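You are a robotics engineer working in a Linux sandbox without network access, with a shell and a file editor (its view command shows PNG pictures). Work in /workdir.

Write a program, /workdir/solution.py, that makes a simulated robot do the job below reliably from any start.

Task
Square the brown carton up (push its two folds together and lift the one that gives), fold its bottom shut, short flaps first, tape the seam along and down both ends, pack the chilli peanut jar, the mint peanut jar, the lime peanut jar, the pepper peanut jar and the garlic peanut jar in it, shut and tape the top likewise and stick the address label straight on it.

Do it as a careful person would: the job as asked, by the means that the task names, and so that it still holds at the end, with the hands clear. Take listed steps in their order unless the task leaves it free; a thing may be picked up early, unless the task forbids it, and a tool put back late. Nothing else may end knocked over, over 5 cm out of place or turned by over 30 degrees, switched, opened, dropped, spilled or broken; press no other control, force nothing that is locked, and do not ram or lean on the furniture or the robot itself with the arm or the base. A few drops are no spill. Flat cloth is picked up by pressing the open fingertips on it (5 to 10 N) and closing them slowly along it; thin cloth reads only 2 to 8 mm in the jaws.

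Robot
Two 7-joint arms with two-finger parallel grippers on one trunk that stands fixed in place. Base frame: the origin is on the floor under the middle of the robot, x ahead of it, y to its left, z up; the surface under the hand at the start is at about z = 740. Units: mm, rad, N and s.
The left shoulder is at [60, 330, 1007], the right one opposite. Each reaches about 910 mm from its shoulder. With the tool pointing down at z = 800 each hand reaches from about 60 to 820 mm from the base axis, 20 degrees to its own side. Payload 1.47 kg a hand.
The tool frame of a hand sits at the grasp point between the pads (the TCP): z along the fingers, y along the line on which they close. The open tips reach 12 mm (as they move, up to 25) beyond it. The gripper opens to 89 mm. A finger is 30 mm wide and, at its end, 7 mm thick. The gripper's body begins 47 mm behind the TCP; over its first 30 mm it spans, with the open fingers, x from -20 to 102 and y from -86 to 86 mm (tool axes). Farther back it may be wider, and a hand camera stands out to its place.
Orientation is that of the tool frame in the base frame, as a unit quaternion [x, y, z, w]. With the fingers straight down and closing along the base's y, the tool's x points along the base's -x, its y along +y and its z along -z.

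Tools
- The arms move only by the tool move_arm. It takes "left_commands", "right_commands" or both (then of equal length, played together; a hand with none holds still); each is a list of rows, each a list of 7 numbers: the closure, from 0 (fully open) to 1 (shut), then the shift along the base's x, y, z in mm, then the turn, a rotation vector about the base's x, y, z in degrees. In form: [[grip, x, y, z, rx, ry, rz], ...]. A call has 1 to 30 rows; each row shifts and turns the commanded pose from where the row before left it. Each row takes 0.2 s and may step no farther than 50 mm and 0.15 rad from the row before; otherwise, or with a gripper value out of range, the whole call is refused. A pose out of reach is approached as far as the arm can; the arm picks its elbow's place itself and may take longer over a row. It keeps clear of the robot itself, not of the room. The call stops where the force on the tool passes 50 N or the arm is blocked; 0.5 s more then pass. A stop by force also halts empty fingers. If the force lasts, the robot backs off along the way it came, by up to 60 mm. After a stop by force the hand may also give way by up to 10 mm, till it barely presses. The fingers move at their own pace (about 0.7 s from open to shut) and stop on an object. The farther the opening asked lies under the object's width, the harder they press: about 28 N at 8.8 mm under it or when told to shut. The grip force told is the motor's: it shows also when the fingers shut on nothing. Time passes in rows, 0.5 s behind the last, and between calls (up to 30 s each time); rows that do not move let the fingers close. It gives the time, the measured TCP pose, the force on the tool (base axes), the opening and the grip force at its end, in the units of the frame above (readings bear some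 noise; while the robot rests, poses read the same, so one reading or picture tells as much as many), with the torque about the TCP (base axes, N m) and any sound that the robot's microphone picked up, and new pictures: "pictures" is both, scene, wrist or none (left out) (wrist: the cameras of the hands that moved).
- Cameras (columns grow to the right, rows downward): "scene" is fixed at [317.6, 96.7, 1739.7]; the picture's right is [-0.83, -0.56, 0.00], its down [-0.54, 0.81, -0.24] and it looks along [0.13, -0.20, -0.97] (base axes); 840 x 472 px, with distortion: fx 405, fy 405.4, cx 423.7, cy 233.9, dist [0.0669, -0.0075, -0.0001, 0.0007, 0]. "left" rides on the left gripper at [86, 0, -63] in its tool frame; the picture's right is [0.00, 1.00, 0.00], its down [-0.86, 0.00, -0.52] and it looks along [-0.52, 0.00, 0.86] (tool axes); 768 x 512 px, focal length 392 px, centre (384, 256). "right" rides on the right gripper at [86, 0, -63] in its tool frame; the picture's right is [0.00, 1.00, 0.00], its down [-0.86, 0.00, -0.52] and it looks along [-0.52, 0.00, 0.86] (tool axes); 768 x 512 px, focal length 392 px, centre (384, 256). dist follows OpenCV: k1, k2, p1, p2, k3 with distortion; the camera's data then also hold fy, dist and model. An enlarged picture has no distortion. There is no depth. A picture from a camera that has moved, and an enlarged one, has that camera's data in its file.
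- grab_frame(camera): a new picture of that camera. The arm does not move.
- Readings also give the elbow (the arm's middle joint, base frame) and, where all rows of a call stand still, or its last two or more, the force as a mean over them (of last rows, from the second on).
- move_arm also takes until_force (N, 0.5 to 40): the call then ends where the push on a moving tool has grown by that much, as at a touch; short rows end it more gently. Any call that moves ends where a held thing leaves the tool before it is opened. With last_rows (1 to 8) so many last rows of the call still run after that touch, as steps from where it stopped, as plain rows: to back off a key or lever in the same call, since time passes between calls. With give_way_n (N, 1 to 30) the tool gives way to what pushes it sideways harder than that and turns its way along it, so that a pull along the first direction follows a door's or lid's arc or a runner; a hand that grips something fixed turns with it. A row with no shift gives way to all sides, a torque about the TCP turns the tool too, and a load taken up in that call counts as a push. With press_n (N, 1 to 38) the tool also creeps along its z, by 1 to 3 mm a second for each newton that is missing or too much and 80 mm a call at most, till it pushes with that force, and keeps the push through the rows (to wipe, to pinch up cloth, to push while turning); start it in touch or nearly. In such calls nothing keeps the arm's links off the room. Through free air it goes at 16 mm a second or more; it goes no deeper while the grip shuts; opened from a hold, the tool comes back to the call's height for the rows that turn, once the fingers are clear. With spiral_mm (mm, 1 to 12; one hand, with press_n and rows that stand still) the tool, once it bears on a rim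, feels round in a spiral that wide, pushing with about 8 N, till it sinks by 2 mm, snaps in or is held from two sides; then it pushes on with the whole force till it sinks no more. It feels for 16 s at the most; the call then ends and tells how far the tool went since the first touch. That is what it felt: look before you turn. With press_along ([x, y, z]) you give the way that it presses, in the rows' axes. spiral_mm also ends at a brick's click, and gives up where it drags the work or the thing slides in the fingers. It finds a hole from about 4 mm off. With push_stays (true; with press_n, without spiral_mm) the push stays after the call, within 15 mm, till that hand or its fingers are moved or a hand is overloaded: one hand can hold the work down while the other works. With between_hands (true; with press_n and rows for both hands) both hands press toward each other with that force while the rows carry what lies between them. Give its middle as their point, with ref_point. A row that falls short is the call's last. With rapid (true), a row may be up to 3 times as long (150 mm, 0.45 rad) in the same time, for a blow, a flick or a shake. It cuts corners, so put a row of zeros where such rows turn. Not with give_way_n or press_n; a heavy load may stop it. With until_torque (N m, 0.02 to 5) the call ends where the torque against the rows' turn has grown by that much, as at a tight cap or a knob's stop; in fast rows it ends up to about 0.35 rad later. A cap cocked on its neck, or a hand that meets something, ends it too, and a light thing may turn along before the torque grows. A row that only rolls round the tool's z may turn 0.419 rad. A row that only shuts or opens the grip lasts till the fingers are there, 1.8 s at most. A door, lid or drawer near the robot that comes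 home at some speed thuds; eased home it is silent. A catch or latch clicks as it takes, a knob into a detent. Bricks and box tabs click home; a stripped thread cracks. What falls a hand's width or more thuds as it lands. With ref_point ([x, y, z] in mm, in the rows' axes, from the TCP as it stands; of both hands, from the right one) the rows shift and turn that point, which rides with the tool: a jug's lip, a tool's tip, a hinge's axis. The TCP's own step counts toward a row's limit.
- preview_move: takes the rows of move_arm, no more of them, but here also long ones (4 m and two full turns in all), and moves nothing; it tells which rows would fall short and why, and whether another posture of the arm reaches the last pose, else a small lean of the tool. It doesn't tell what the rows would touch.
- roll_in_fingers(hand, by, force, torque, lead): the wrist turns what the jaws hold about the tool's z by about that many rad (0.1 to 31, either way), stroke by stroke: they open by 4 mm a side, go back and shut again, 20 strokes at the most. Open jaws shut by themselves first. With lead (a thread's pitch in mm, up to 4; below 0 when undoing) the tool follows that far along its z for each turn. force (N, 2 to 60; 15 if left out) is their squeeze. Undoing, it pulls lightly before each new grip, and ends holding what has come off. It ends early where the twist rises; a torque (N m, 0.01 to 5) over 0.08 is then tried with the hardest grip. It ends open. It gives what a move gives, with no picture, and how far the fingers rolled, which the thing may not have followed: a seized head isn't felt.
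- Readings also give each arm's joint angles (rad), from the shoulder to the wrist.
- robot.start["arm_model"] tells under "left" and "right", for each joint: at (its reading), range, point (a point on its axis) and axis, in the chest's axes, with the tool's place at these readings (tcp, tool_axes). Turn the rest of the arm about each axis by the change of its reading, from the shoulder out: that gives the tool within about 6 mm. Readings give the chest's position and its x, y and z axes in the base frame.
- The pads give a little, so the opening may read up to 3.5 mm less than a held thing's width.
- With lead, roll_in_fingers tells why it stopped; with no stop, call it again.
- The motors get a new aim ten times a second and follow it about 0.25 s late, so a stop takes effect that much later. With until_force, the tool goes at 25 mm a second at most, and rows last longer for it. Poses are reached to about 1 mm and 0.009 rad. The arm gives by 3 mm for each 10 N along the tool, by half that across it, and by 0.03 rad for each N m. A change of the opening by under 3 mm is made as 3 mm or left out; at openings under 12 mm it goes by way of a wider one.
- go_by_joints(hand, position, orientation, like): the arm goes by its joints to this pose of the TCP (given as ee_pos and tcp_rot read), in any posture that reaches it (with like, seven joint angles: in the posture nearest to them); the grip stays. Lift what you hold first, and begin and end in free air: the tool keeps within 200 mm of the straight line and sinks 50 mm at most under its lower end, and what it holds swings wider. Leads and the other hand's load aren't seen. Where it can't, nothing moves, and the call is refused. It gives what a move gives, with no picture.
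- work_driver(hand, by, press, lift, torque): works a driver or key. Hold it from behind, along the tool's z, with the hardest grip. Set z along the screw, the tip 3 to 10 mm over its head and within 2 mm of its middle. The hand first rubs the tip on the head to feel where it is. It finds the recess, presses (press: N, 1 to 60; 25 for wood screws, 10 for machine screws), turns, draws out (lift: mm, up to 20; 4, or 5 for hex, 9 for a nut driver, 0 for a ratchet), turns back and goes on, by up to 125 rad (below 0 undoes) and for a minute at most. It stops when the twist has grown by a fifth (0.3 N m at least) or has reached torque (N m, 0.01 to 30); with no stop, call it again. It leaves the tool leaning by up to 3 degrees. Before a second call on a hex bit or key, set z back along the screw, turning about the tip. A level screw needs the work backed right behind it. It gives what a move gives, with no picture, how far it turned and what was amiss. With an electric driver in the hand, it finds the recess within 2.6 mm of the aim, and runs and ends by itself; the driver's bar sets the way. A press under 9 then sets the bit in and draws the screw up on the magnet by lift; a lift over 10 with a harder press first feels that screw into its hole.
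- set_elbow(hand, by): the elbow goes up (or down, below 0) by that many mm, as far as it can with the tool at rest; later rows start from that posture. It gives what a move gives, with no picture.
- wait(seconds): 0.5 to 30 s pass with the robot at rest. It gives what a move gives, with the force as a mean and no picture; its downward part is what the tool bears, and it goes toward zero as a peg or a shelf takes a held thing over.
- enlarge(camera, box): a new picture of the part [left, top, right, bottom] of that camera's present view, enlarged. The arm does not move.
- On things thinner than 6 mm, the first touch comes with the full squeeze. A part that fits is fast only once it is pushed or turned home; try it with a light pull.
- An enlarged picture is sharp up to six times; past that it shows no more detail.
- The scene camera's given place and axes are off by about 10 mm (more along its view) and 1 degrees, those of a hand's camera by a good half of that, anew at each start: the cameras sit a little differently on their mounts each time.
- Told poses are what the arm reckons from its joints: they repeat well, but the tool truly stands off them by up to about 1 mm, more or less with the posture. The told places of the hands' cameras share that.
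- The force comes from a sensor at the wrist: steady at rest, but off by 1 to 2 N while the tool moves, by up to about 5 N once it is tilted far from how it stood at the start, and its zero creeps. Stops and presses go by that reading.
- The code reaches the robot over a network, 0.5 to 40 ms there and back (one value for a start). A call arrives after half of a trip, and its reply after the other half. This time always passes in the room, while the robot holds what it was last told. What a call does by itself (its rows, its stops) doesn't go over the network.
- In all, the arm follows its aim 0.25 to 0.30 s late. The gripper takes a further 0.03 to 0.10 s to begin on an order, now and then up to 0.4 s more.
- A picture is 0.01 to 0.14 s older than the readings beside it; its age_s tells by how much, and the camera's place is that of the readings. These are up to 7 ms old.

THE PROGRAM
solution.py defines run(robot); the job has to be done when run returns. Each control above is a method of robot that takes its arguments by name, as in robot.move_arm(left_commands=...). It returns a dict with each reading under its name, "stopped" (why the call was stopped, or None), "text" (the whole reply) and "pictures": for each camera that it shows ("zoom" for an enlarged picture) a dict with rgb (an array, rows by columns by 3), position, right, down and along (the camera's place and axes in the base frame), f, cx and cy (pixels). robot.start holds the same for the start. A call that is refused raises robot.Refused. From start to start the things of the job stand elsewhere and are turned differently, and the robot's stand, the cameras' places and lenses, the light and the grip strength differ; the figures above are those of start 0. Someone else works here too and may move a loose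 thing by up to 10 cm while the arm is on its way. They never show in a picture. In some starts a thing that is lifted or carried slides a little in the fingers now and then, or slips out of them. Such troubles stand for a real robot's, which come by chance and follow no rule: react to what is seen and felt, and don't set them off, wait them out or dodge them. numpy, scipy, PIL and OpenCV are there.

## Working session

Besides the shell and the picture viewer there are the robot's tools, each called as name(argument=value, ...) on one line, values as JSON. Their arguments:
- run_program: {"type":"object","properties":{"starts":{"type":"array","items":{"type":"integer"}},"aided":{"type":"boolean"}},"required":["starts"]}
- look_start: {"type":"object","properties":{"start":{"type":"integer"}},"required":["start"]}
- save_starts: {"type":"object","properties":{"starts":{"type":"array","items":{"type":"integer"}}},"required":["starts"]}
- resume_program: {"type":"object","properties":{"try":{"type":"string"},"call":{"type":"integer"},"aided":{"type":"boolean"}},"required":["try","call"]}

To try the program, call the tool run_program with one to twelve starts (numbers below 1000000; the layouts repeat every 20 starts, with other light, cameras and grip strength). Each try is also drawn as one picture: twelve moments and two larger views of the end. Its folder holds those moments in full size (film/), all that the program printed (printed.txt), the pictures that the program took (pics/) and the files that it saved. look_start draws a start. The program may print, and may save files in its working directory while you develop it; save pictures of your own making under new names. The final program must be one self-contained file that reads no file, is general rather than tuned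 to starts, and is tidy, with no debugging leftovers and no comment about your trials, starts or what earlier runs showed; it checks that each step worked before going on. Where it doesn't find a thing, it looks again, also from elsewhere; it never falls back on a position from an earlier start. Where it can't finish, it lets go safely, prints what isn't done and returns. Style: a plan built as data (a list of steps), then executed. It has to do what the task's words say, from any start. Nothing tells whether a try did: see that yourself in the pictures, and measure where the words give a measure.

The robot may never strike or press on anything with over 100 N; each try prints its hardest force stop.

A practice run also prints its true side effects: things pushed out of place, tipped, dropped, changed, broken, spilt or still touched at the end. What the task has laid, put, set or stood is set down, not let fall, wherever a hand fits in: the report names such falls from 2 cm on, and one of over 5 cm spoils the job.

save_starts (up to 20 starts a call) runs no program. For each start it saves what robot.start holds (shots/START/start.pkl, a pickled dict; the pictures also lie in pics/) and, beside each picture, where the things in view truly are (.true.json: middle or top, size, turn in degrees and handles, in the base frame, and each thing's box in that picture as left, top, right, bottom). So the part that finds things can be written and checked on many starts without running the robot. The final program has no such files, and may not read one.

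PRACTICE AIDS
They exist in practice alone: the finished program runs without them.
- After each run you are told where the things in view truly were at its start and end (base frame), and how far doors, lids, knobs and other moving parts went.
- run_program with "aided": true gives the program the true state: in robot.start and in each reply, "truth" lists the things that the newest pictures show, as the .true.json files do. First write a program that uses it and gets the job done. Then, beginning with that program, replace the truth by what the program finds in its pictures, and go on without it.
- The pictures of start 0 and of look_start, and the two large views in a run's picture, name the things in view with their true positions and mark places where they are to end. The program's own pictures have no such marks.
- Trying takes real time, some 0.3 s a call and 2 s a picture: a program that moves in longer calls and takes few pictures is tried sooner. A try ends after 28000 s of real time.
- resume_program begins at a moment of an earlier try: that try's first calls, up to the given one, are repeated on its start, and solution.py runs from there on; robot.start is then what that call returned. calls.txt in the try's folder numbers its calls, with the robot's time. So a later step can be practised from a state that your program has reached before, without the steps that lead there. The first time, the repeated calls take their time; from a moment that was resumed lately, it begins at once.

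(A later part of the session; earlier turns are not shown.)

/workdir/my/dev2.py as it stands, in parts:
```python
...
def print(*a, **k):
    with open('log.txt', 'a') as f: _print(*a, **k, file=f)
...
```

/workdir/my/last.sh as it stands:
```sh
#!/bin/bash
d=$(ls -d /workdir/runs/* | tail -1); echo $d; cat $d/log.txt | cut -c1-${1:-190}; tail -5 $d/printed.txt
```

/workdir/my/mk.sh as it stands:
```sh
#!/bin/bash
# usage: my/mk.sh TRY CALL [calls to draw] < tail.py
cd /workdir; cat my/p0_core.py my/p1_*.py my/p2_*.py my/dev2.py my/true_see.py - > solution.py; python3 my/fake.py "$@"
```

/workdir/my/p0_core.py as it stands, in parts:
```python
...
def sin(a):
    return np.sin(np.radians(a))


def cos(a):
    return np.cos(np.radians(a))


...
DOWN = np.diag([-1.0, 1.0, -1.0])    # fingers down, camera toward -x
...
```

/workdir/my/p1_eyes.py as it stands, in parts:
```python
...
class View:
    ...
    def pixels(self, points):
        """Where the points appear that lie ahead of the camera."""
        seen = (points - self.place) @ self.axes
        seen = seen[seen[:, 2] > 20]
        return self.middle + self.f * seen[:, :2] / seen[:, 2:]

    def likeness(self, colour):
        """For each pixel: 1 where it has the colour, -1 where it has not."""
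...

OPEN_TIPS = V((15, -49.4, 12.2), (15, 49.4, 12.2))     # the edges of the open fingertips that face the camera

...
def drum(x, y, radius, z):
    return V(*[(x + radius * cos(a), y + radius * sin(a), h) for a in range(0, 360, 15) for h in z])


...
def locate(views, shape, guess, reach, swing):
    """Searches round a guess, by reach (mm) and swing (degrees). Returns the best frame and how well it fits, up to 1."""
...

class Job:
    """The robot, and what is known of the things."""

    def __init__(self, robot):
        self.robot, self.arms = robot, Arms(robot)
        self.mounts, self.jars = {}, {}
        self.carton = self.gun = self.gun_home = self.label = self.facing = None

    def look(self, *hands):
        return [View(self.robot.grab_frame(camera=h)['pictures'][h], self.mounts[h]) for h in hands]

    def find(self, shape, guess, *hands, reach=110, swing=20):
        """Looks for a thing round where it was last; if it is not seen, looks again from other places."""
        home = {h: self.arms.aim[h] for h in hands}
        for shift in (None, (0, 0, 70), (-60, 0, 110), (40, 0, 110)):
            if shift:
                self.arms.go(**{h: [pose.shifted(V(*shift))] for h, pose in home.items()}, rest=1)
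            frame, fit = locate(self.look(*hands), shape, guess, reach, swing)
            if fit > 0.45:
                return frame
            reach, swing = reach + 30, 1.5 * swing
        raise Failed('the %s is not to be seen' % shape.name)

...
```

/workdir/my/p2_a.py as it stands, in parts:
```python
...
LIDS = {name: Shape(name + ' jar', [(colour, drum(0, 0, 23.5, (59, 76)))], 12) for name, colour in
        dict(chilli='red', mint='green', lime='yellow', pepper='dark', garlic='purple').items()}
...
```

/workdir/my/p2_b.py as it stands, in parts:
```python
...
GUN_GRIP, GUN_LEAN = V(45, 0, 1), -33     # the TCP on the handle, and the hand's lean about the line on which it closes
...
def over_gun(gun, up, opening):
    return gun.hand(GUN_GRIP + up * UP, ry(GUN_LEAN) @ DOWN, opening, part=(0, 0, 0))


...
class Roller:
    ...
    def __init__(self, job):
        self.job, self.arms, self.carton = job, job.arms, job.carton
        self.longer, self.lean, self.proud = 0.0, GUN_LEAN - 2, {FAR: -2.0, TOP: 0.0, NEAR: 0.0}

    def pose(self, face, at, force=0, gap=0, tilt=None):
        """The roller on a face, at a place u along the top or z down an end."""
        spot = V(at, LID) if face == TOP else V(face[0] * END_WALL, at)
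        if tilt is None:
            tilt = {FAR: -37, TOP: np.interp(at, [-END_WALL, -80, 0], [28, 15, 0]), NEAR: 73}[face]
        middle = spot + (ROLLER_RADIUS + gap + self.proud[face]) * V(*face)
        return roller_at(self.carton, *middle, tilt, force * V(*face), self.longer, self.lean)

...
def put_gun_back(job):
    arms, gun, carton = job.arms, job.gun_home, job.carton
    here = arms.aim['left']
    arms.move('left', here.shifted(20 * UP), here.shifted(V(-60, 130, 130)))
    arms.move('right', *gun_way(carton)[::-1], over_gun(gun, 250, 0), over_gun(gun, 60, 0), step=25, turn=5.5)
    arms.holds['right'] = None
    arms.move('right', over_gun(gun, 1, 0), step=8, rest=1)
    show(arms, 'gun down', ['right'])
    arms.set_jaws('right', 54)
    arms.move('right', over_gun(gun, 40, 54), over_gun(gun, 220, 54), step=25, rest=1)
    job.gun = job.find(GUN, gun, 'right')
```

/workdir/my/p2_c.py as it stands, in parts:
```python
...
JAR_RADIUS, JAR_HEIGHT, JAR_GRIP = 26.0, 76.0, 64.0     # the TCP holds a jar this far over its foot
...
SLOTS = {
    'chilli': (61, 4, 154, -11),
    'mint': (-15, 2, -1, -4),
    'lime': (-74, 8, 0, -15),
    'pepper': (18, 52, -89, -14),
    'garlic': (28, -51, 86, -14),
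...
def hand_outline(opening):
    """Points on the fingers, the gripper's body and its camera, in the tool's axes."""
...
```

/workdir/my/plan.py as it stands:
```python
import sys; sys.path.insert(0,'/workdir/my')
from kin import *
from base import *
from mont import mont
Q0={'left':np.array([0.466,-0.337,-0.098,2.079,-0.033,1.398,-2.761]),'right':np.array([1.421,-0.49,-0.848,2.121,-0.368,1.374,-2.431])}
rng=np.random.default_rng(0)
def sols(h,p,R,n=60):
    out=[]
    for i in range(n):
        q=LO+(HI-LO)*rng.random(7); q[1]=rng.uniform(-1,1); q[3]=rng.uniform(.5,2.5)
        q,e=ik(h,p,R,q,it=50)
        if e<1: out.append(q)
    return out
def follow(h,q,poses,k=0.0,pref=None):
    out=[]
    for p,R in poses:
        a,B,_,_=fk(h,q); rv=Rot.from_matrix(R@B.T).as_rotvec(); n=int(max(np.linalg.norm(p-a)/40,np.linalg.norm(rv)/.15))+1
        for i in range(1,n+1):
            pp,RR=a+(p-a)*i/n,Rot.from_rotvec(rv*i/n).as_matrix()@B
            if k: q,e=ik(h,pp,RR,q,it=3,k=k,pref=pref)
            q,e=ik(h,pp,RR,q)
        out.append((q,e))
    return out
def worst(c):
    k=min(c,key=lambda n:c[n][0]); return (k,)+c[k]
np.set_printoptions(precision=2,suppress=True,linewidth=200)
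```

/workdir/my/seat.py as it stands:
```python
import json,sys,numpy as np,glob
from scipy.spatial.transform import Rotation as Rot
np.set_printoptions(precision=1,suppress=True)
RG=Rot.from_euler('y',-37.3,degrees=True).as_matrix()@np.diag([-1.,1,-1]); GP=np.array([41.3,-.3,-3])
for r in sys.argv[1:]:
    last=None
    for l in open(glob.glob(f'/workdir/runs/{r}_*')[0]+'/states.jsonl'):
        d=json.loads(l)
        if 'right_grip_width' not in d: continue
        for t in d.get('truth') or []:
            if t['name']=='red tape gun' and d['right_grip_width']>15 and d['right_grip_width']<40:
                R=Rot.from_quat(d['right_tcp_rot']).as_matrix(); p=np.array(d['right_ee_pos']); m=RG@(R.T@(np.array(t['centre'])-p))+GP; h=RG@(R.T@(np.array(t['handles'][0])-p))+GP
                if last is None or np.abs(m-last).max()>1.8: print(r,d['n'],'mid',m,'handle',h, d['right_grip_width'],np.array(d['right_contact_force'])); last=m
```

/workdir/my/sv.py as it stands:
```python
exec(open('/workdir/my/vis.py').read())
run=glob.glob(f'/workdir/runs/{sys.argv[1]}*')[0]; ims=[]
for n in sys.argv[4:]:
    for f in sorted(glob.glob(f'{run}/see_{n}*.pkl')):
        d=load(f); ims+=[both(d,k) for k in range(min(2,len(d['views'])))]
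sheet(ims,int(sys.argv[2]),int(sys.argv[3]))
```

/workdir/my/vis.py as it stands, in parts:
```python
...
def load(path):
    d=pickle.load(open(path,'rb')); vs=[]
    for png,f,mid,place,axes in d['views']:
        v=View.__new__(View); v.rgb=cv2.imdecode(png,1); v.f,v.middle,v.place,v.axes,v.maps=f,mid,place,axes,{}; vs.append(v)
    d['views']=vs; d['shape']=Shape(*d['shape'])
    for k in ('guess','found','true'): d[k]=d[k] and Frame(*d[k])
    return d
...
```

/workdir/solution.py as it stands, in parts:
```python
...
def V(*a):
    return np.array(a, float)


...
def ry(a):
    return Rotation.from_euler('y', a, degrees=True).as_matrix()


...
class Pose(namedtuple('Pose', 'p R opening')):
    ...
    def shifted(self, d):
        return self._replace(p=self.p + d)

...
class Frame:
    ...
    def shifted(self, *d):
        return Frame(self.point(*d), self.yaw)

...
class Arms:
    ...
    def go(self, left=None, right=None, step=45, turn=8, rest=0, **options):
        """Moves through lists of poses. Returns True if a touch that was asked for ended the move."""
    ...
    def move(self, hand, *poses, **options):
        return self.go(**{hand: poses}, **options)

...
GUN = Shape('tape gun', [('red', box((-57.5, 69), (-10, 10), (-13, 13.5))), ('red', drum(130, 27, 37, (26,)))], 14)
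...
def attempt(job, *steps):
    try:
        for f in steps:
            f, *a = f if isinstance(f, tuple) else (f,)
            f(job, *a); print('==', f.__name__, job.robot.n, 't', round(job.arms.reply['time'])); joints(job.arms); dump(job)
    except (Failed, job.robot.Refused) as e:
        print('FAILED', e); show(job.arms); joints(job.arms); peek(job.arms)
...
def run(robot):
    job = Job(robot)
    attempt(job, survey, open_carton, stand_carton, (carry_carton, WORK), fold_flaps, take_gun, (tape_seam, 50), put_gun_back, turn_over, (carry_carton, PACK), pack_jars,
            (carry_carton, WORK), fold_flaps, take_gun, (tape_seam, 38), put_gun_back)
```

```bash
cd /workdir; sed -n '/== fold_flaps/,$p' runs/059_start16/log.txt | cut -c1-150; echo; sed -n '/== take_gun/,$p' runs/059_start3/log.txt | cut -c1-100 | grep -v 'heard: rip$'; python3 my/seat.py 059
```

```text
== fold_flaps 80 t 156
   q [0.32, 0.25, 0.56, 1.88, -0.23, 0.79, -1.31] [0.01, -0.34, -0.19, 2.06, 0.41, 1.35, 2.01]
   swing right [-0.34, -0.33, -0.24, 2.54, 0.51, 0.48, 2.15] [-0.33, -0.33, -0.25, 2.55, 0.51, 0.48, 2.14]
[84] see tape gun [ 410.2 -552.3  769. ] -0.2 fit 0.94 moved 1 err [-0.8 -0.3  0. ] -0.2 0.9s
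[87] at gun r p[ 455.4 -552.2  770.3] F[0.1 0.2 0.1] w54.0
[89] gun r p[ 455.9 -552.2  829.6] F[-0.1  0.  -4.1] w21.8
== take_gun 91 t 180
   q [0.32, 0.25, 0.56, 1.88, -0.23, 0.79, -1.31] [0.08, 0.51, -0.61, 1.29, 1.36, 1.57, -1.13]
   seam [-0. -2.  0.] -2.75 0.332
[95] see roller [ 511.  -143.3  968.5] -44.5 fit 0.54 moved 9  0.1s
   roller 0.54 aside 12.2 longer 3.9
[98] see roller [ 511.7 -154.1  968.5] -44.5 fit 0.95 moved 2  0.1s
   roller 0.95 aside -1.9 longer -0.7
[101] at -56 felt 6.1 longer 3.1 [-2.  0.  0.] [6.1 0.3 0.5] 21.8 left [-8.8  0.2 18.3]
   [102 move_arm] heard: rip
[102] at -25 felt 5.2 longer 3.1 [-1.8  0.   0. ] [ 5.2 -0.  -0.5] 22.6 left [-8.6  0.2 18.3]
   [103 move_arm] heard: rip
[103] at -3 felt 6.0 longer 3.1 [-2.8  0.   0. ] [ 6.  -0.4 -0.6] 22.6 left [-8.7  0.3 18.4]
[106] at 107 felt 3.9 longer 3.1 [-2.8  0.   0. ] [0.3 0.4 3.9] 21.8 left [-7.9  0.1 17.9]
   [107 move_arm] heard: rip
[107] at 80 felt 6.9 longer 2.8 [-2.8  0.   0. ] [ 0.8 -0.2  6.9] 21.8 left [-7.7  0.1 17.8]
   [108 move_arm] heard: rip
[108] at 45 felt 7.6 longer 3.0 [-2.8  0.   0. ] [0.8 0.2 7.6] 21.8 left [-7.5  0.3 17.8]
   [113 move_arm] heard: rip, rip
[113] at 0 felt 7.0 longer 3.6 [-2.8  0.   0. ] [ 0.5 -0.1  7. ] 21.8 left [-7.9  0.7 20.3]
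   [114 move_arm] heard: rip, rip
[114] at -45 felt 2.0 longer 3.8 [-2.8  0.   0. ] [-0.3  0.2  2. ] 21.8 left [-8.1  0.5 20.4]
[115] at -45 felt 4.9 longer 1.6 [-2.8  0.   0. ] [0.1 0.4 4.9] 21.8 left [-7.8  0.5 20.2]
   [116 move_arm] heard: rip, rip
[116] at -78 felt 7.2 longer 0.8 [-2.8  0.   0. ] [0.3 0.3 7.2] 21.8 left [-8.1 -0.  20.4]
   [117 move_arm] heard: rip
[117] at -107 felt 7.0 longer 1.1 [-2.8  0.   0. ] [ 0.3 -0.3  7. ] 21.8 left [-8.  -0.  20.4]
   [120 move_arm] heard: rip
[120] at -4 felt 3.0 longer 1.4 [-2.8  0.   0. ] [-3.   0.2  0.1] 21.8 left [-1.9 -0.4 18.3]
[121] at -4 felt 4.5 longer 1.4 [-2.8  0.  -1.8] [-4.5  0.1 -0.1] 21.8 left [-1.7 -0.3 18.2]
[122] at -4 felt 5.3 longer 1.4 [-2.8  0.  -2.8] [-5.3  0.1  0.6] 21.8 left [-1.5 -0.4 18.1]
   [123 move_arm] heard: rip
[123] at -50 felt 5.4 longer 1.4 [-2.8  0.  -3.4] [-5.4 -0.1  0.4] 21.8 left [-1.5 -0.4 18.1]
[125] cut 47 r p[-240.4    0.5  107.7] F[-5.1 -0.2  0.3] w22.6
   [126 move_arm] heard: snap
[126] cut 44 r p[-231.7    0.1  113.8] F[-4.8  0.2  0.4] w22.6
== tape_seam 130 t 253
   q [0.05, 0.77, 0.66, 1.23, 0.29, 1.41, -1.83] [0.63, -0.51, -0.36, 2.29, 0.62, 0.52, -0.98]
[134] gun down r p[ 455.9 -550.8  770.9] F[ 0.7 -0.5  4.2] w21.8
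[137] see tape gun [ 415.3 -560.9  769. ] 5.0 fit 0.22 moved 10 err [  4.3 -11.9   0. ] 5.0 0.6s
[139] see tape gun [ 410.  -513.4  769. ] -15.7 fit 0.00 moved 38 err [-1.  35.6  0. ] -15.7 1.2s
[141] see tape gun [ 425.3 -580.5  769. ] 14.5 fit -0.73 moved 32 err [ 14.3 -31.5   0. ] 14.5 2.8s
[143] see tape gun [ 577.4 -557.9  769. ] -12.6 fit -0.98 moved 167 err [166.4  -8.9   0. ] -12.6 4.9s
FAILED the tape gun is not to be seen
[143]  l p[ 469.4   59.7 1083.4] F[ 0.3 -0.4 -0. ] w0.0 r p[ 496.6 -550.  1098.6] F[-0.2  0.2  4.4] w53.6
   q [-0.32, 0.31, 0.71, 1.52, 0.48, 1.67, -1.96] [-0.22, -0.35, -0.31, 2.2, 0.26, 0.78, 2.46]
   [144] carton [581, -82, 886] yaw 136 tilt 90 in [514, -152, 931]  Bb=90 Fb=90 Lb=90 Rb=90 Rt=0 Bw=92 Rw=88

== take_gun 96 t 184
   q [0.31, 0.25, 0.58, 1.87, -0.25, 0.8, -1.3] [0.26, 0.63, -0.95, 1.26, 1.56, 1.73, -1.14]
   seam [ 0. -1.  0.] -3.0 0.36
[101] see roller [ 513.  -143.   968.5] -44.5 fit 0.68 moved 10  0.1s
   roller 0.68 aside 14.5 longer 5.0
[104] see roller [ 514.5 -154.9  968.5] -44.5 fit 0.98 moved 3  0.2s
   roller 0.98 aside -2.4 longer -2.0
[107] at -56 felt 6.5 longer 3.0 [-2.  0.  0.] [6.5 0.1 0.4] 22.3 left [-6.3  0.3 18.2]
[108] at -25 felt 5.3 longer 3.0 [-1.3  0.   0. ] [ 5.3 -0.1 -0.7] 22.3 left [-6.2  0.2 18.1]
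[109] at -3 felt 6.3 longer 3.0 [-2.1  0.   0. ] [ 6.3 -0.3 -0.3] 22.3 left [-6.4  0.4 18.3]
[112] at 107 felt 6.8 longer 3.0 [-1.8  0.   0. ] [ 0.6 -0.1  6.8] 22.1 left [-5.4  0.4 18. ]
[113] at 80 felt 6.6 longer 4.2 [-1.8  0.   0. ] [0.8 0.3 6.6] 22.1 left [-5.6  0.6 17.9]
[114] at 45 felt 7.3 longer 4.2 [-1.8  0.   0. ] [ 0.7 -0.1  7.3] 22.1 left [-5.4  0.4 17.7]
   [120 move_arm] heard: rip, rip
[120] at 0 felt 6.1 longer 4.6 [-1.8  0.   0. ] [0.7 0.  6.1] 22.1 left [-10.1   0.7  20.4]
   [121 move_arm] heard: rip, rip
[121] at -45 felt 7.3 longer 4.4 [-1.8  0.   0. ] [ 0.5 -0.2  7.3] 22.1 left [-9.8  0.6 20.4]
   [122 move_arm] heard: rip, rip
[122] at -78 felt 6.4 longer 4.9 [-1.8  0.   0. ] [0.2 0.1 6.4] 22.1 left [-9.8  0.3 20.4]
[123] at -107 felt 6.4 longer 4.8 [-1.8  0.   0. ] [ 0.2 -0.2  6.4] 22.1 left [-9.6  0.4 20.4]
[126] at -4 felt 2.6 longer 4.8 [-1.8  0.   0. ] [-2.6  0.3 -0.1] 22.1 left [-6.8  0.2 19.7]
[127] at -4 felt 4.4 longer 4.8 [-1.8  0.  -2. ] [-4.4 -0.3  0.6] 22.1 left [-6.6  0.1 19.5]
[128] at -4 felt 4.9 longer 4.8 [-1.8  0.  -3. ] [-4.9  0.2  0.5] 22.1 left [-5.4  0.  19. ]
[129] at -50 felt 4.9 longer 4.8 [-1.8  0.  -3.8] [-4.9  0.4  0.2] 22.1 left [-5.3  0.1 19. ]
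[131] cut 47 r p[-241.9    0.   109. ] F[-4.   0.1 -0. ] w22.3
   [132 move_arm] heard: snap
[132] cut 44 r p[-232.6   -0.3  114.9] F[-4.5  0.1  0.2] w22.3
== tape_seam 136 t 258
   q [0.04, 0.79, 0.68, 1.21, 0.26, 1.42, -1.82] [0.95, -0.6, -0.62, 2.31, 0.26, 0.44, -0.72]
[140] gun down r p[ 445.8 -547.3  771. ] F[0.5 0.3 2.7] w22.1
[143] see tape gun [ 415.5 -492.6  769. ] -34.0 fit -0.62 moved 45 err [-2.3 45.4  0. ] -19.0 0.7s
[145] see tape gun [ 407.9 -521.1  769. ] -21.0 fit 0.00 moved 16 err [-2.3 15.8  0. ] -6.0 1.3s
[147] see tape gun [ 414.  -496.2  769. ] -32.2 fit 0.00 moved 41 err [-2.8 41.5  0. ] -17.2 2.7s
[149] see tape gun [ 411.5 -581.   769. ] 4.9 fit 0.00 moved 47 err [ 16.7 -41.1   0. ] 19.9 4.8s
FAILED the tape gun is not to be seen
[149]  l p[ 469.8   59.3 1082.7] F[-0.3  0.  -0.1] w0.0 r p[ 484.  -547.4 1100. ] F[0.5 0.2 3.8] w53
   q [-0.34, 0.32, 0.75, 1.52, 0.46, 1.67, -1.96] [-0.46, -0.41, -0.06, 2.29, 0.19, 0.71, 2.77]
   [150] carton [581, -85, 886] yaw 136 tilt 90 in [514, -154, 931]  Bb=90 Fb=90 Lb=90 Rb=90 Rt=0 Bw
059 88 mid [89.7 18.5 -0.6] handle [-3.   1.3 -7.9] 21.8 [-0.4  0.7 -0.2]
059 89 mid [91.5 18.  -2.8] handle [-2.7  0.8 -3.9] 21.8 [-0.2 -0.1 -4.4]
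059 90 mid [92.7 17.4 -4.8] handle [-0.3  0.4 -0.8] 21.8 [ 0.1 -0.3 -4.2]
059 102 mid [94.6 17.4 -4.1] handle [ 0.8 -0.7 -0.8] 22.6 [ 3.5 -3.4 -4.6]
059 108 mid [92.4 16.4 -3.9] handle [-0.6 -1.7 -1.5] 21.8 [ 0.6 -0.1  3.4]
059 134 mid [90.4 18.5 -1.6] handle [-2.4  0.5 -6.9] 21.8 [ 0.4 -0.2  0.1]
```

```bash
cd /workdir; python3 - <<'E'
s=open('my/p1_eyes.py').read()
a=s.index("        for shift in (None, (0, 0, 70)"); b=s.index("            frame, fit = locate(self.look(*hands)")
s=s[:a]+'''        for shift in (None, (0, 0, 70), (-50, 0, 120), (50, 0, 120)):
            if shift:
                self.arms.go(**{h: [nodded(pose.shifted(V(*shift)), guess.origin)] for h, pose in home.items()}, rest=1)
'''+s[b:]
s=s.replace('''class Job:''','''def nodded(pose, target):
    """The pose, turned about the line on which the fingers close so that its camera looks toward the target."""
    x, _, z = (target - pose.p) @ pose.R - CAMERA
    return pose._replace(R=pose.R @ ry(np.clip(np.degrees(np.arctan2(x, z)) + CAMERA_TILT, -40, 40)))


class Job:''')
s=s.replace("OPEN_TIPS =","CAMERA, CAMERA_TILT = V(86, 0, -63), 31                # in the tool's axes\nOPEN_TIPS =")
open('my/p1_eyes.py','w').write(s)
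s=open('my/p2_b.py').read()
s=s.replace("0.0, GUN_LEAN - 2,","0.0, GUN_LEAN - 4,")
s=s.replace('''    arms.move('right', over_gun(gun, 40, 54), over_gun(gun, 220, 54), step=25, rest=1)
    job.gun = job.find(GUN, gun, 'right')''','''    arms.move('right', over_gun(gun, 40, 54), over_gun(gun, 110, 54), step=25, rest=1)
    job.gun = job.find(GUN, gun, 'right')
    arms.move('right', over_gun(gun, 240, 0))''')
open('my/p2_b.py','w').write(s)
E
cat > my/res.sh <<'E'
#!/bin/bash
# usage: my/res.sh RUN CALL 'steps'  : builds solution.py resuming from the dumped state
cd /workdir; d=$(ls -d runs/$1* | head -1); n=${4:-$2}
printf 'def run(robot):\n    job = Job(robot, state=%s)\n    attempt(job, %s)\n' "$(cat $d/job_$2.txt)" "$3" | my/mk.sh $(basename $d) $n
E
chmod +x my/res.sh; my/res.sh 059_start16 130 'put_gun_back, turn_over, (carry_carton, PACK), pack_jars, (carry_carton, WORK), fold_flaps, take_gun, (tape_seam, 38), put_gun_back'; grep -c . runs/059_start16/calls.txt; tail -2 runs/059_start16/calls.txt | cut -c1-200;  sed -n 1,8p runs/059_start16/calls.txt | cut -c1-200
```

```text
144
143 283.2 s grab_frame
144 288.1 s grab_frame
1 1.2 s move_arm
2 2.8 s move_arm
3 4.7 s move_arm
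4 6.9 s move_arm
5 9.1 s move_arm
6 21.2 s move_arm
7 23.3 s go_by_joints
8 27.6 s go_by_jointsTraceback (most recent call last):
  File "/workdir/my/fake.py", line 68, in <module>
    f=Fake(state(sys.argv[1],int(sys.argv[2]))); g['FAKE']=f; g['run'](f); pickle.dump(f.rec,open('/tmp/dry/rows.pkl','wb')); print(*[l for l in open('log.txt') if l.startswith(('FAIL',))],sep='',end=''); print('dry ok',f.n,'calls',round(f.t),'s',{h:np.round(f.q[h],2) for h in H})
  File "/workdir/my/fake.py", line 15, in __init__
    s.start=dict(st,text=''); s.q={h:np.array(st[h+'_joint angles']) for h in H}
                                              ~~^^^^^^^^^^^^^^^^^^^
KeyError: 'left_joint angles'
```

```bash
cd /workdir; my/res.sh 059_start16 130 'put_gun_back, turn_over, (carry_carton, PACK), pack_jars, (carry_carton, WORK), fold_flaps, take_gun, (tape_seam, 38), put_gun_back' 129
```

```text
call 39 swing left: line -5
call 54: left wall 11.0 link 3 row 13
call 57: left jars -32.0 link 8 row 6
call 58: left jars -37.0 link 8 row 0
call 59: left jars -31.0 link 8 row 0
call 60: left wall 11.0 link 3 row 6
call 71: left jars -32.0 link 8 row 6
call 72: left jars -37.0 link 8 row 0
call 73: left jars -30.0 link 8 row 0
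call 86: left jars -33.0 link 8 row 6
call 87: left jars -38.0 link 8 row 0
call 88: left jars -32.0 link 8 row 0
call 100: left jars -33.0 link 8 row 6
call 127 swing left: pair 18
dry ok 214 calls 371 s {'left': array([-0.4,  0.3,  0.7,  1.8,  0.5,  1.4, -2.1]), 'right': array([-0.1, -0.4, -0.5,  2.5,  0.2,  0.6,  2.4])}
```

resume_program(try="059_start16", call=129, aided=true)

```text
start 16: the program ran to its end; ended at 424 s after 99 calls; force stops 0; side effects: none; picture: runs/060_start16/film.png
truly, at the start (base frame, mm): brown carton middle [475.0, -125.0, 742.0], turned -90.0 degrees; chilli peanut jar middle [373.0, 166.0, 788.0], turned -99.0 degrees; brown carton inside top [430.0, -125.0, 838.0], turned -90.0 degrees; mint peanut jar middle [419.0, 74.0, 788.0], turned -90.0 degrees; lime peanut jar middle [465.0, 166.0, 788.0], turned -81.0 degrees; pepper peanut jar middle [511.0, 74.0, 788.0], turned -99.0 degrees; garlic peanut jar middle [557.0, 166.0, 788.0], turned -90.0 degrees; address label middle [669.0, 85.0, 815.0], turned -90.0 degrees; brown carton left bottom flap middle [380.0, -105.0, 749.0], turned to 0.0 degrees (shut 90.0, open 0.0); brown carton front bottom flap middle [376.0, -125.0, 742.0], turned to 0.0 degrees (shut 90.0, open 0.0); brown carton left wall middle [475.0, -105.0, 749.0], turned to 2.0 degrees (shut 90.0, open 0.0); jar board middle [465.0, 120.0, 745.0], turned -90.0 degrees; brown carton left top flap middle [570.0, -105.0, 749.0], turned to 0.0 degrees (shut 90.0, open 0.0); brown carton front top flap middle [574.0, -125.0, 742.0], turned to 0.0 degrees (shut 90.0, open 0.0); brown carton back bottom flap middle [376.0, -315.0, 752.0], turned to 0.0 degrees (shut 90.0, open 0.0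); brown carton back wall middle [475.0, -315.0, 752.0], turned to 178.0 degrees (shut 90.0, open 0.0)
truly, at the end (base frame, mm): brown carton middle [343.0, -174.0, 792.0], turned 108.0 degrees; chilli peanut jar middle [459.0, -199.0, 785.0], turned -107.0 degrees; mint peanut jar middle [435.0, -133.0, 784.0], turned 121.0 degrees; lime peanut jar middle [465.0, 166.0, 788.0], turned -81.0 degrees; pepper peanut jar middle [511.0, 74.0, 788.0], turned -99.0 degrees; garlic peanut jar middle [557.0, 166.0, 788.0], turned -90.0 degrees; address label middle [669.0, 85.0, 815.0], turned -90.0 degrees; brown carton left top flap middle [471.0, -250.0, 887.0], turned to 0.3 degrees (shut 90.0, open 0.0); brown carton back top flap middle [524.0, -106.0, 891.0], turned to 0.8 degrees (shut 90.0, open 0.0); brown carton left wall middle [471.0, -251.0, 792.0], turned to 88.0 degrees (shut 90.0, open 0.0); brown carton front top flap middle [344.0, -173.0, 891.0], turned to 1.2 degrees (shut 90.0, open 0.0); brown carton right top flap middle [397.0, -29.0, 887.0], turned to -0.1 degrees (shut 90.0, open 0.0); red tape gun middle [505.0, -532.0, 769.0], turned 0.0 degrees; brown carton left bottom flap middle [455.0, -205.0, 746.0], turned to 89.8 degrees (shut 90.0, open 0.0); brown carton back wall middle [525.0, -106.0, 792.0], turned to 92.0 degrees (shut 90.0, open 0.0); brown carton right wall middle [397.0, -29.0, 792.0], turned to 88.0 degrees (shut 90.0, open 0.0)
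truly, parts that move: brown carton left bottom flap turns from 90 (shut) to 0 (open) degrees: 0 at the start, -0.1 to 90 on the way, 89.8 at the end; brown carton front bottom flap turns from 90 (shut) to 0 (open) degrees: 0 at the start, -5.7 to 90.3 on the way, 90.1 at the end; brown carton left wall turns from 90 (shut) to 0 (open) degrees: 2 at the start, 2 to 128.2 on the way, 88 at the end; brown carton left top flap turns from 90 (shut) to 0 (open) degrees: 0 at the start, 0 to 0.3 on the way, 0.3 at the end; brown carton front top flap turns from 90 (shut) to 0 (open) degrees: 0 at the start, -0.5 to 2.6 on the way, 1.2 at the end; brown carton back bottom flap turns from 90 (shut) to 0 (open) degrees: 0 at the start, -5.1 to 90.3 on the way, 90.1 at the end; brown carton back wall turns from 90 (shut) to 0 (open) degrees: 178 at the start, 51.8 to 178 on the way, 92 at the end; brown carton back top flap turns from 90 (shut) to 0 (open) degrees: 0 at the start, -0.9 to 2.8 on the way, 0.8 at the end
```

```bash
cd /workdir; my/last.sh 150
```

```text
/workdir/runs/060_start16
[4] gun down r p[ 455.6 -550.   771.3] F[0.2 0.2 3.2] w21.8
[7] see tape gun [ 410. -550.  769.] 0.1 fit 0.93 moved 2 err [-1.  0.  0.] 0.1 0.7s
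== put_gun_back 8 t 276
   q [-0.32, 0.31, 0.71, 1.52, 0.48, 1.67, -1.96] [-0.2, -0.41, -0.38, 2.5, 0.3, 0.56, 2.34]
   swing left [0.61, -0.37, 0.31, 2.54, -1.17, 0.42, -0.64] [0.63, -0.37, 0.3, 2.54, -1.17, 0.42, -0.64]
   swing right [-0.31, 0.71, 0.13, 1.09, 0.7, 1.81, -1.2] [-0.29, 0.71, 0.11, 1.09, 0.71, 1.82, -1.2]
[14] see carton [ 513.4 -153.3  870. ] 45.3 fit 0.85 moved 7 err [-1.5 -4.7  0. ] -0.7 0.5s
[18] see carton [ 513.4 -153.8  870. ] 45.6 fit 0.86 moved 0 err [-1.8 -5.   0. ] -0.4 0.4s
[21] half 115.6 l p[ -8.  139.2   8.8] F[0.1 4.9 1.7] w0.0 r p[  -9.2 -141.4    9.4] F[-0.3 -4.9 -0.9] w0.0
[22] half 114.6 l p[ -8.  139.3   8.7] F[-0.1  6.7  2.4] w0.0 r p[  -9.4 -141.2    9.9] F[ 0.2 -6.6 -0.8] w0.0
[25] down l p[ 12.2 139.6   8.9] F[1.4 6.3 2.3] w0.0 r p[  10.2 -139.3   10.4] F[ 1.5 -5.   2.9] w0.0
   swing left [0.34, -0.18, 0.48, 2.4, -2.35, 0.18, 0.01] [0.31, -0.18, 0.5, 2.4, -2.34, 0.18, -0.0]
   swing right [-0.5, 0.18, -0.07, 2.04, 0.99, 1.49, -1.66] [-0.57, 0.18, -0.0, 2.04, 0.98, 1.48, -1.65]
[34] see carton [ 474.2 -218.2  837. ] 20.5 fit 0.83 moved 4 err [-15.9  -1.9   0. ] 0.5 0.5s
[37] half 115.6 l p[-10.2 139.2   7. ] F[0.  5.1 2.2] w0.0 r p[ -10.4 -141.3    7.3] F[ 0.4 -4.2  0.2] w0.0
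[38] half 114.4 l p[-10.1 139.    7. ] F[-0.1  7.5  3.1] w0.0 r p[ -11.4 -141.5    7.5] F[ 0.1 -5.9 -1.3] w0.0
[41] down l p[  8.1 138.3  11.2] F[-0.3  8.7  2.2] w0.0 r p[   7.8 -140.8   11.4] F[-1.4 -7.7  2. ] w0.0
== turn_over 44 t 334
   q [-0.14, -0.21, 0.8, 2.18, -2.36, -0.25, 0.17] [-0.56, 0.17, 0.05, 1.85, 0.81, 1.58, -1.28]
   swing left [0.27, 0.59, 0.71, 1.21, -0.01, 1.58, -1.88] [0.27, 0.59, 0.7, 1.21, -0.0, 1.59, -1.89]
   swing right [-0.16, -0.2, 0.13, 2.11, 0.09, 1.1, -0.41] [-0.13, -0.2, 0.1, 2.11, 0.08, 1.1, -0.41]
[50] see carton [ 472.4 -216.8  838. ] -68.5 fit 0.85 moved 3 err [-0.2 -0.   0. ] 1.5 0.5s
[52] pinched l p[-117.1    0.4   76.1] F[ 0.4  0.2 -0.1] w3.7 r p[116.6  -0.4  76.1] F[-0.5 -0.4  0.2] w3.7
[53] drawn l p[-117.1    0.2   75.9] F[ 0.3 -0.5 -0.3] w3.7 r p[116.6  -0.6  76.1] F[-0.5  0.  -0.5] w3.7
[57] see carton [ 433.9 -139.7  838. ] -71.6 fit 0.84 moved 1 err [-0.3  0.   0. ] 0.4 0.4s
== carry_carton 57 t 351
   q [-0.0, 0.26, 0.77, 1.68, 0.16, 1.44, -2.07] [-0.06, -0.3, 0.22, 2.26, 0.1, 1.04, -0.25]
   swing left [0.44, -0.08, 0.13, 1.92, 0.01, 1.3, 0.84] [0.53, -0.08, 0.05, 1.92, 0.0, 1.3, 0.84]
[62] see chilli jar [372.6 167.8 750. ] 0.0 fit 0.92 moved 4 err [-0.4  1.8  0. ] 0.0 0.1s
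jar chilli [372.6 167.8 750. ] 90 82.44976242189729
[64] gripped l p[372.7 168.2 814.1] F[-0.3 -0.   0.3] w51.1
   [69 move_arm] stopped in row 7 (left hand): touch
[69] touch True l p[ 458.5 -196.8  811.1] F[ 0.3 -0.1  0.7] w51.1
[73] see chilli jar [ 457.2 -200.2  748. ] -71.6 fit 0.91 moved 4 err [ 0.6 -2.1  1. ] 0.0 0.1s
[76] see mint jar [418.5  74.9 750. ] 0.0 fit -0.10 moved 3 err [-0.5  0.9  0. ] 0.0 0.1s
[78] see mint jar [418.1  73.3 750. ] 0.0 fit 0.27 moved 1 err [-0.9 -0.7  0. ] 0.0 0.2s
[80] see mint jar [417.8  72.9 750. ] 0.0 fit 0.67 moved 2 err [-1.2 -1.1  0. ] 0.0 0.2s
jar mint [417.8  72.9 750. ] 75 -72.55023757810271
[82] gripped l p[417.9  72.5 813.8] F[ 0.4  0.2 -0.2] w51.4
   [88 move_arm] stopped in row 6 (left hand): touch
[88] touch True l p[ 431.1 -125.6  814.5] F[-0.6 -0.   0.7] w48.8
[92] see mint jar [ 435.1 -135.9  748. ] -71.6 fit 0.28 moved 12 err [ 2.8 -0.8  2. ] 0.0 0.1s
[94] see mint jar [ 435.5 -138.5  748. ] -71.6 fit 0.34 moved 14 err [ 5.4 -1.2  2. ] 0.0 0.1s
[96] see mint jar [ 434.7 -138.3  748. ] -71.6 fit 0.41 moved 14 err [ 4.9 -1.9  2. ] 0.0 0.1s
[98] see mint jar [ 434.2 -136.6  748. ] -71.6 fit 0.31 moved 12 err [ 3.1 -1.9  2. ] 0.0 0.1s
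FAILED the mint jar is not to be seen
[98]  l p[ 481.7 -125.3 1138.3] F[-0.1 -0.1  0.6] w61.0 r p[ 474.4 -369.7 1038.1] F[ 0.1 -0.   0.1] w55.9
   q [0.43, 0.34, 0.46, 1.24, -0.03, 1.32, -0.42] [-0.15, -0.31, 0.02, 2.19, 0.08, 1.14, -0.52]
   [99] carton [343, -174, 792] yaw 108 tilt 90 in [435, -143, 748]  Lb=90 Bt=1 Ft=1 Lt=0 Rt=-0 Bw=92 Lw=88
```

```bash
cd /workdir; python3 my/sv.py 060 3 512 076 078 080 073 092 096 014 034
```

```text
(no output)
```

View /workdir/my/a.png

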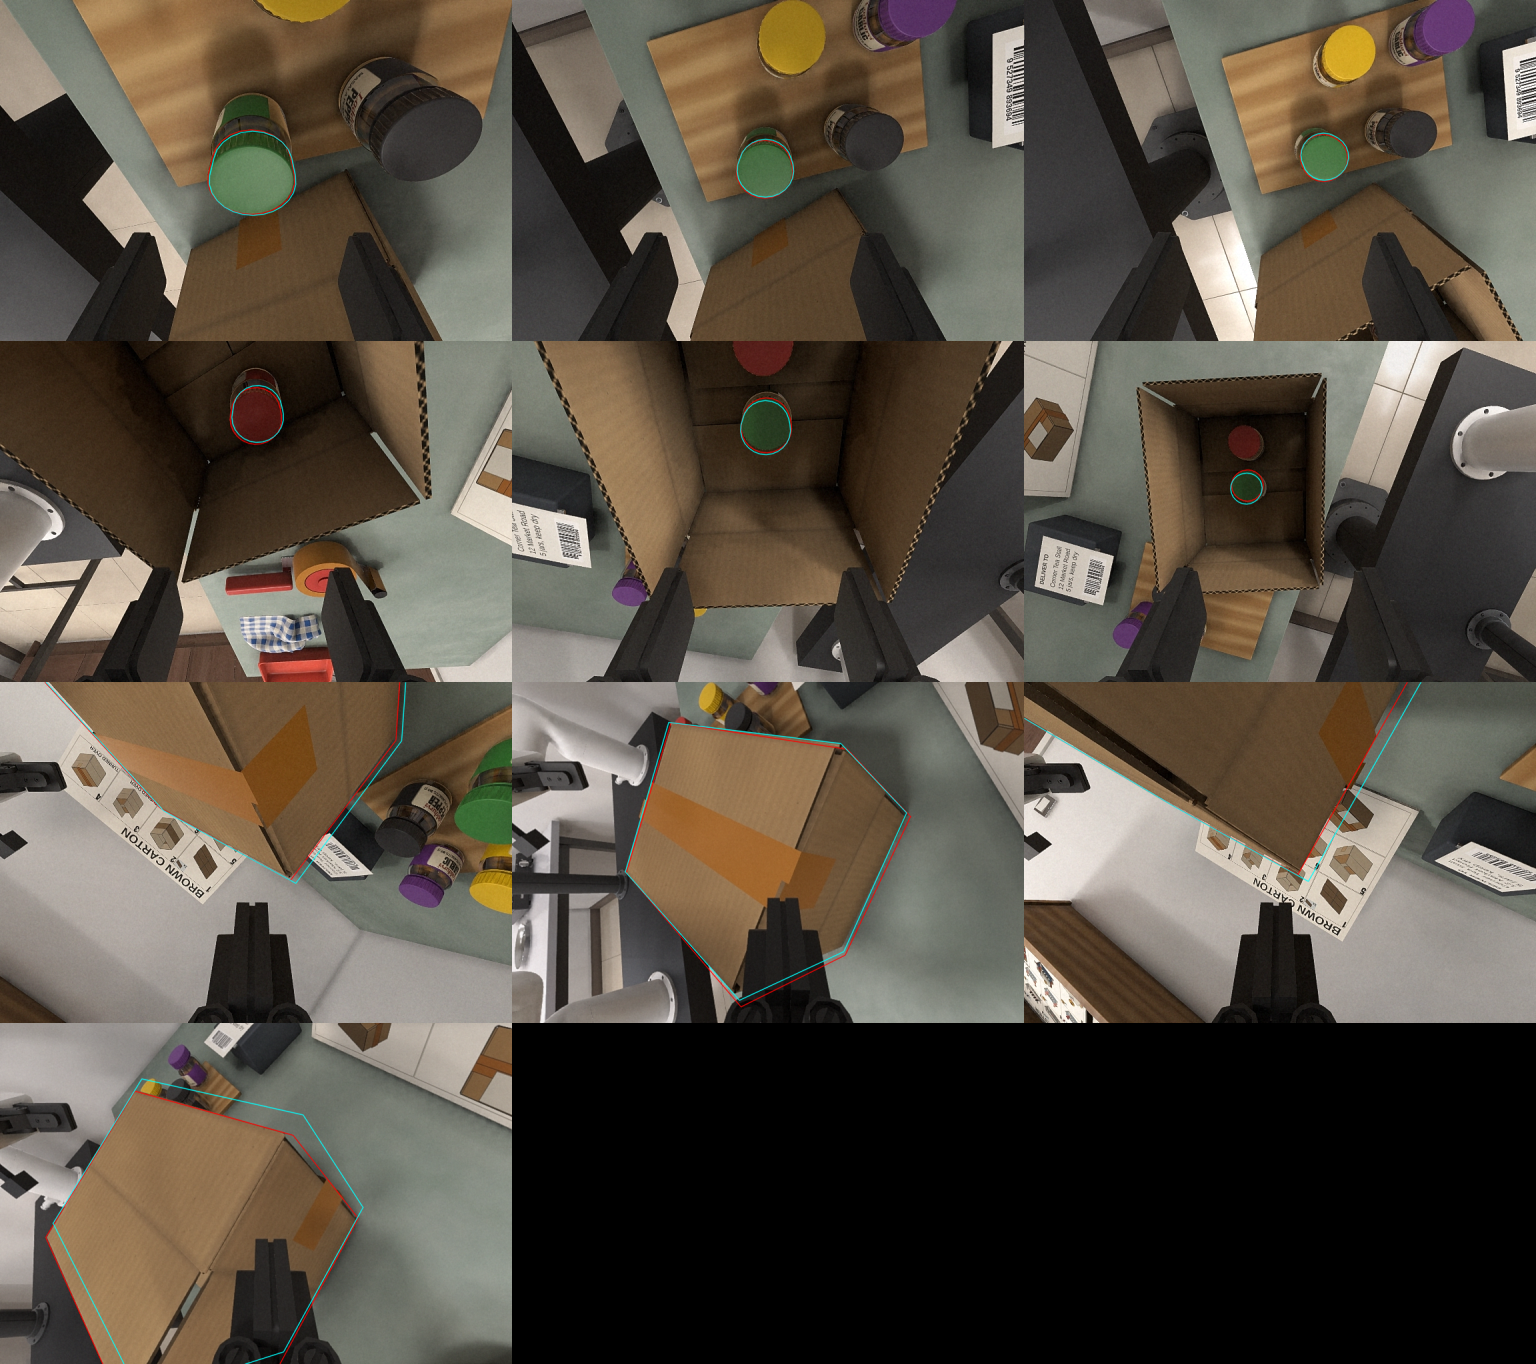

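```bash
cd /workdir; cat > my/cols.py <<'E'
exec(open('/workdir/my/vis.py').read())
from collections import defaultdict
np.set_printoptions(precision=2)
A=defaultdict(list)
for f in sorted(sum([glob.glob(f'/workdir/runs/{r}*/see_*.pkl') for r in sys.argv[1:]],[])):
    n=f[:-4].split('_')[-1]
    if n not in LIDS: continue
    d=load(f)
    if not d['true']: continue
    for v in d['views']:
        px=v.pixels(d['true'].origin+drum(0,0,17,(76,)))
        if len(px)<20 or px.min()<0 or px[:,0].max()>767 or px[:,1].max()>345: continue
        r,g,b=np.log(cv2.GaussianBlur(v.rgb.astype(np.float32),(0,0),.8)+6).transpose(2,0,1); x,y=px.astype(int).T
        A[n].append((*[np.median(m[y,x]) for m in (r-g,b-g,g-np.median(g))],np.median(v.likeness(LIDS[n].parts[0][0])[y,x]),f[14:17]+f.split('see')[1][:4]))
for n,a in A.items():
    M=np.array([x[:4] for x in a]); print(n,len(a),'min',M.min(0),'max',M.max(0))
    for x in sorted(a,key=lambda x:x[3])[:5]:
        if x[3]<0.95: print('    ',V(*x[:4]),x[4])
E
python3 my/cols.py 058 059 060; cat my/opt.py; grep -n "def " my/plan.py my/kin.py
```

```text
chilli 11 min [ 0.59 -0.21 -0.97  0.95] max [ 1.13 -0.06  0.24  1.  ]
garlic 6 min [ 0.38  0.57 -0.69  1.  ] max [ 0.52  0.66 -0.56  1.  ]
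lime 9 min [ 0.16 -1.44  0.13  1.  ] max [ 0.23 -1.24  0.33  1.  ]
mint 19 min [-0.64 -0.66 -0.39 -0.27] max [-0.26 -0.33  0.53  1.  ]
     [-0.26 -0.33  0.53 -0.27] 060_076
     [-0.35 -0.42  0.41  0.33] 060_078
     [-0.36 -0.52  0.04  0.42] 060_092
     [-0.37 -0.56 -0.39  0.44] 060_098
     [-0.37 -0.56 -0.1   0.47] 060_094
pepper 12 min [-0.03 -0.02 -0.91  0.2 ] max [ 0.06  0.01 -0.55  1.  ]
     [-0.03  0.01 -0.55  0.2 ] 059_005
     [ 0.04 -0.01 -0.58  0.22] 058_005
     [ 0.04 -0.01 -0.59  0.22] 059_005
     [ 0.04 -0.01 -0.72  0.77] 059_005
     [ 0.04 -0.02 -0.71  0.77] 058_005
"""best start postures for a range of calls of the last dry run: opt.py FROM TO [gun]"""
import sys,pickle; sys.path.insert(0,'/workdir/my')
from seq import *
rec=pickle.load(open('/tmp/dry/rows.pkl','rb')); a,b=int(sys.argv[1]),int(sys.argv[2])
P=[d for n,d in rec if a<=n<=b]; hs=[h for h in ('left','right') if h in sys.argv[3:]] or ['left','right']
keep=[P[0]]
for d in P[1:]:
    if max(np.linalg.norm(d[h][0]-keep[-1][h][0])/25+np.linalg.norm(d[h][1]-keep[-1][h][1])/0.2 for h in hs)>1: keep.append(d)
r=evaluate([{h:d[h] for h in hs} for d in keep],gun='gun' in sys.argv)
if r:
    for h,t in r[0][1].items(): print(h,tuple(np.round(t['Q'][0],2).tolist()),'->',np.round(t['Q'][-1],2))
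my/plan.py:7:def sols(h,p,R,n=60):
my/plan.py:14:def follow(h,q,poses,k=0.0,pref=None):
my/plan.py:24:def worst(c):
my/kin.py:6:def base(h): return np.array([60,330 if h=='left' else -330,1007.])
my/kin.py:7:def axes(h):
my/kin.py:10:def rotm(a,t):
my/kin.py:12:def fk(h,q):
my/kin.py:20:def ik(h,p,R,q,it=60,pref=None,k=0.0):
my/kin.py:42:def caps(h,q,width=0):
my/kin.py:55:def seg_pts(cs,step=15):
my/kin.py:61:def box_dist(P,c,half,R=np.eye(3)):
my/kin.py:67:def clear(h,q,width=0,extra={},minlink=1,maxlink=8):
my/kin.py:72:def self_clear(h,q,width=0):
my/kin.py:76:def pair_clear(ql,qr,wl=0,wr=0):
my/kin.py:80:def view(items,boxes,s=0.45):
```

```bash
cd /workdir; cat > my/slots.py <<'E'
exec(open('/workdir/my/vis.py').read())
from scipy.optimize import differential_evolution
O=hand_outline(62); O=O[np.any([np.isclose(O[:,2],z) for z in np.unique(O[:,2])],0)]
def one(s,before):
    u,v,f,l=s; c,sn=cos(f+180),sin(f+180); R=np.array([[c,-sn,0],[sn,c,0],[0,0,1]])@np.array([[cos(l),0,sin(l)],[0,1,0],[-sin(l),0,cos(l)]])@DOWN
    P=O@R.T+(u,v,JAR_GRIP); low=P[:,2]<190
    g=[(115.3-np.abs(P[low,0])).min(),(94.8-np.abs(P[low,1])).min()]
    for b in before:
        g.append(np.maximum(np.hypot(P[:,0]-b[0],P[:,1]-b[1])-26,P[:,2]-76).min()); g.append(np.hypot(u-b[0],v-b[1])-52)
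    return min(g)
def gaps(x): S=x.reshape(5,4); return V(*[one(S[i],S[:i]) for i in range(5)])
if __name__=='__main__':
    print('now',gaps(V(*SLOTS.values())))
    rng=np.random.default_rng(int(sys.argv[1])); best=[]
    t0=time.time()
    def cost(x):
        S=x.reshape(5,4); u=np.abs(S[:,0]); g=gaps(x)
        return -g.min()-0.02*np.minimum(g,20).sum()+np.maximum(0,np.minimum(u-2,30-u)).sum()+np.maximum(0,np.abs(S[:,3]+2)-16).sum()+np.maximum(0,np.abs(S[:,2]-25)-145).sum()
    while time.time()-t0<200:
        base=np.array([[61,4,154,-11],[0,2,-1,-4],[-74,8,0,-15],[30,52,-89,-14],[30,-51,86,-14]],float)
        if rng.random()<.8:
            base=np.array([[rng.choice([-65,-32,0,32,65]),rng.choice([-50,0,50]),0,-12] for _ in range(5)],float)
            if min(np.hypot(*(a-b)[:2]) for a,b in combinations(base,2))<55: continue
            for i in range(5): base[i,2]=max(range(-120,171,15),key=lambda f:one((*base[i,:2],f,-12),base[:i]))
        x=base.ravel(); c=cost(x); sig=np.tile([4,4,8,3],5)
        for it in range(5000):
            y=x+sig*rng.normal(size=20)*(rng.random(20)<.15)*(1-it/5500); d=cost(y)
            if d<c+0.3*(1-it/5000)*rng.random(): x,c=y,d
        best.append((c,x))
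    for c,x in sorted(best,key=lambda b:b[0])[:3]: print(round(c,1),gaps(x),np.round(x.reshape(5,4)).astype(int).tolist())
E
(python3 my/slots.py 1 & python3 my/slots.py 2; wait)
```

```text
now [11.1 13.3  7.3  5.1  6.4]
-11.2 [14.7 18.4 13.7  9.9  9.8] [[69, 0, 170, -17], [-2, 0, 7, 13], [-68, 5, -9, -16], [31, 58, -90, -18], [32, -57, 90, -18]]
-11.2 [15.9 17.7 14.3  9.8  9.8] [[69, 0, 169, -18], [-1, 0, 1, 10], [-67, -5, -3, -15], [31, 58, -90, -18], [31, -57, 90, -18]]
-11.2 [16.5 15.7 15.3  9.9  9.8] [[67, 0, 170, -18], [0, 0, -20, 12], [-67, -3, 0, -15], [32, 58, -90, -18], [32, -57, 90, -18]]
now [11.1 13.3  7.3  5.1  6.4]
-11.2 [15.9 16.8 13.1  9.9  9.9] [[68, 0, 168, -17], [-2, 0, 22, 11], [-68, -5, -6, -14], [30, 58, -90, -18], [32, -57, 90, -18]]
-11.2 [16.5 16.4 13.7  9.9  9.9] [[69, 0, 170, -18], [0, 0, -4, 13], [-65, 3, -11, -15], [31, 58, -90, -18], [30, -57, 90, -18]]
-11.2 [15.7 15.6 14.6  9.9  9.9] [[69, 0, 167, -18], [-2, 0, -36, 2], [-69, 0, 0, -15], [31, 58, -90, -18], [31, -57, 90, -18]]
```

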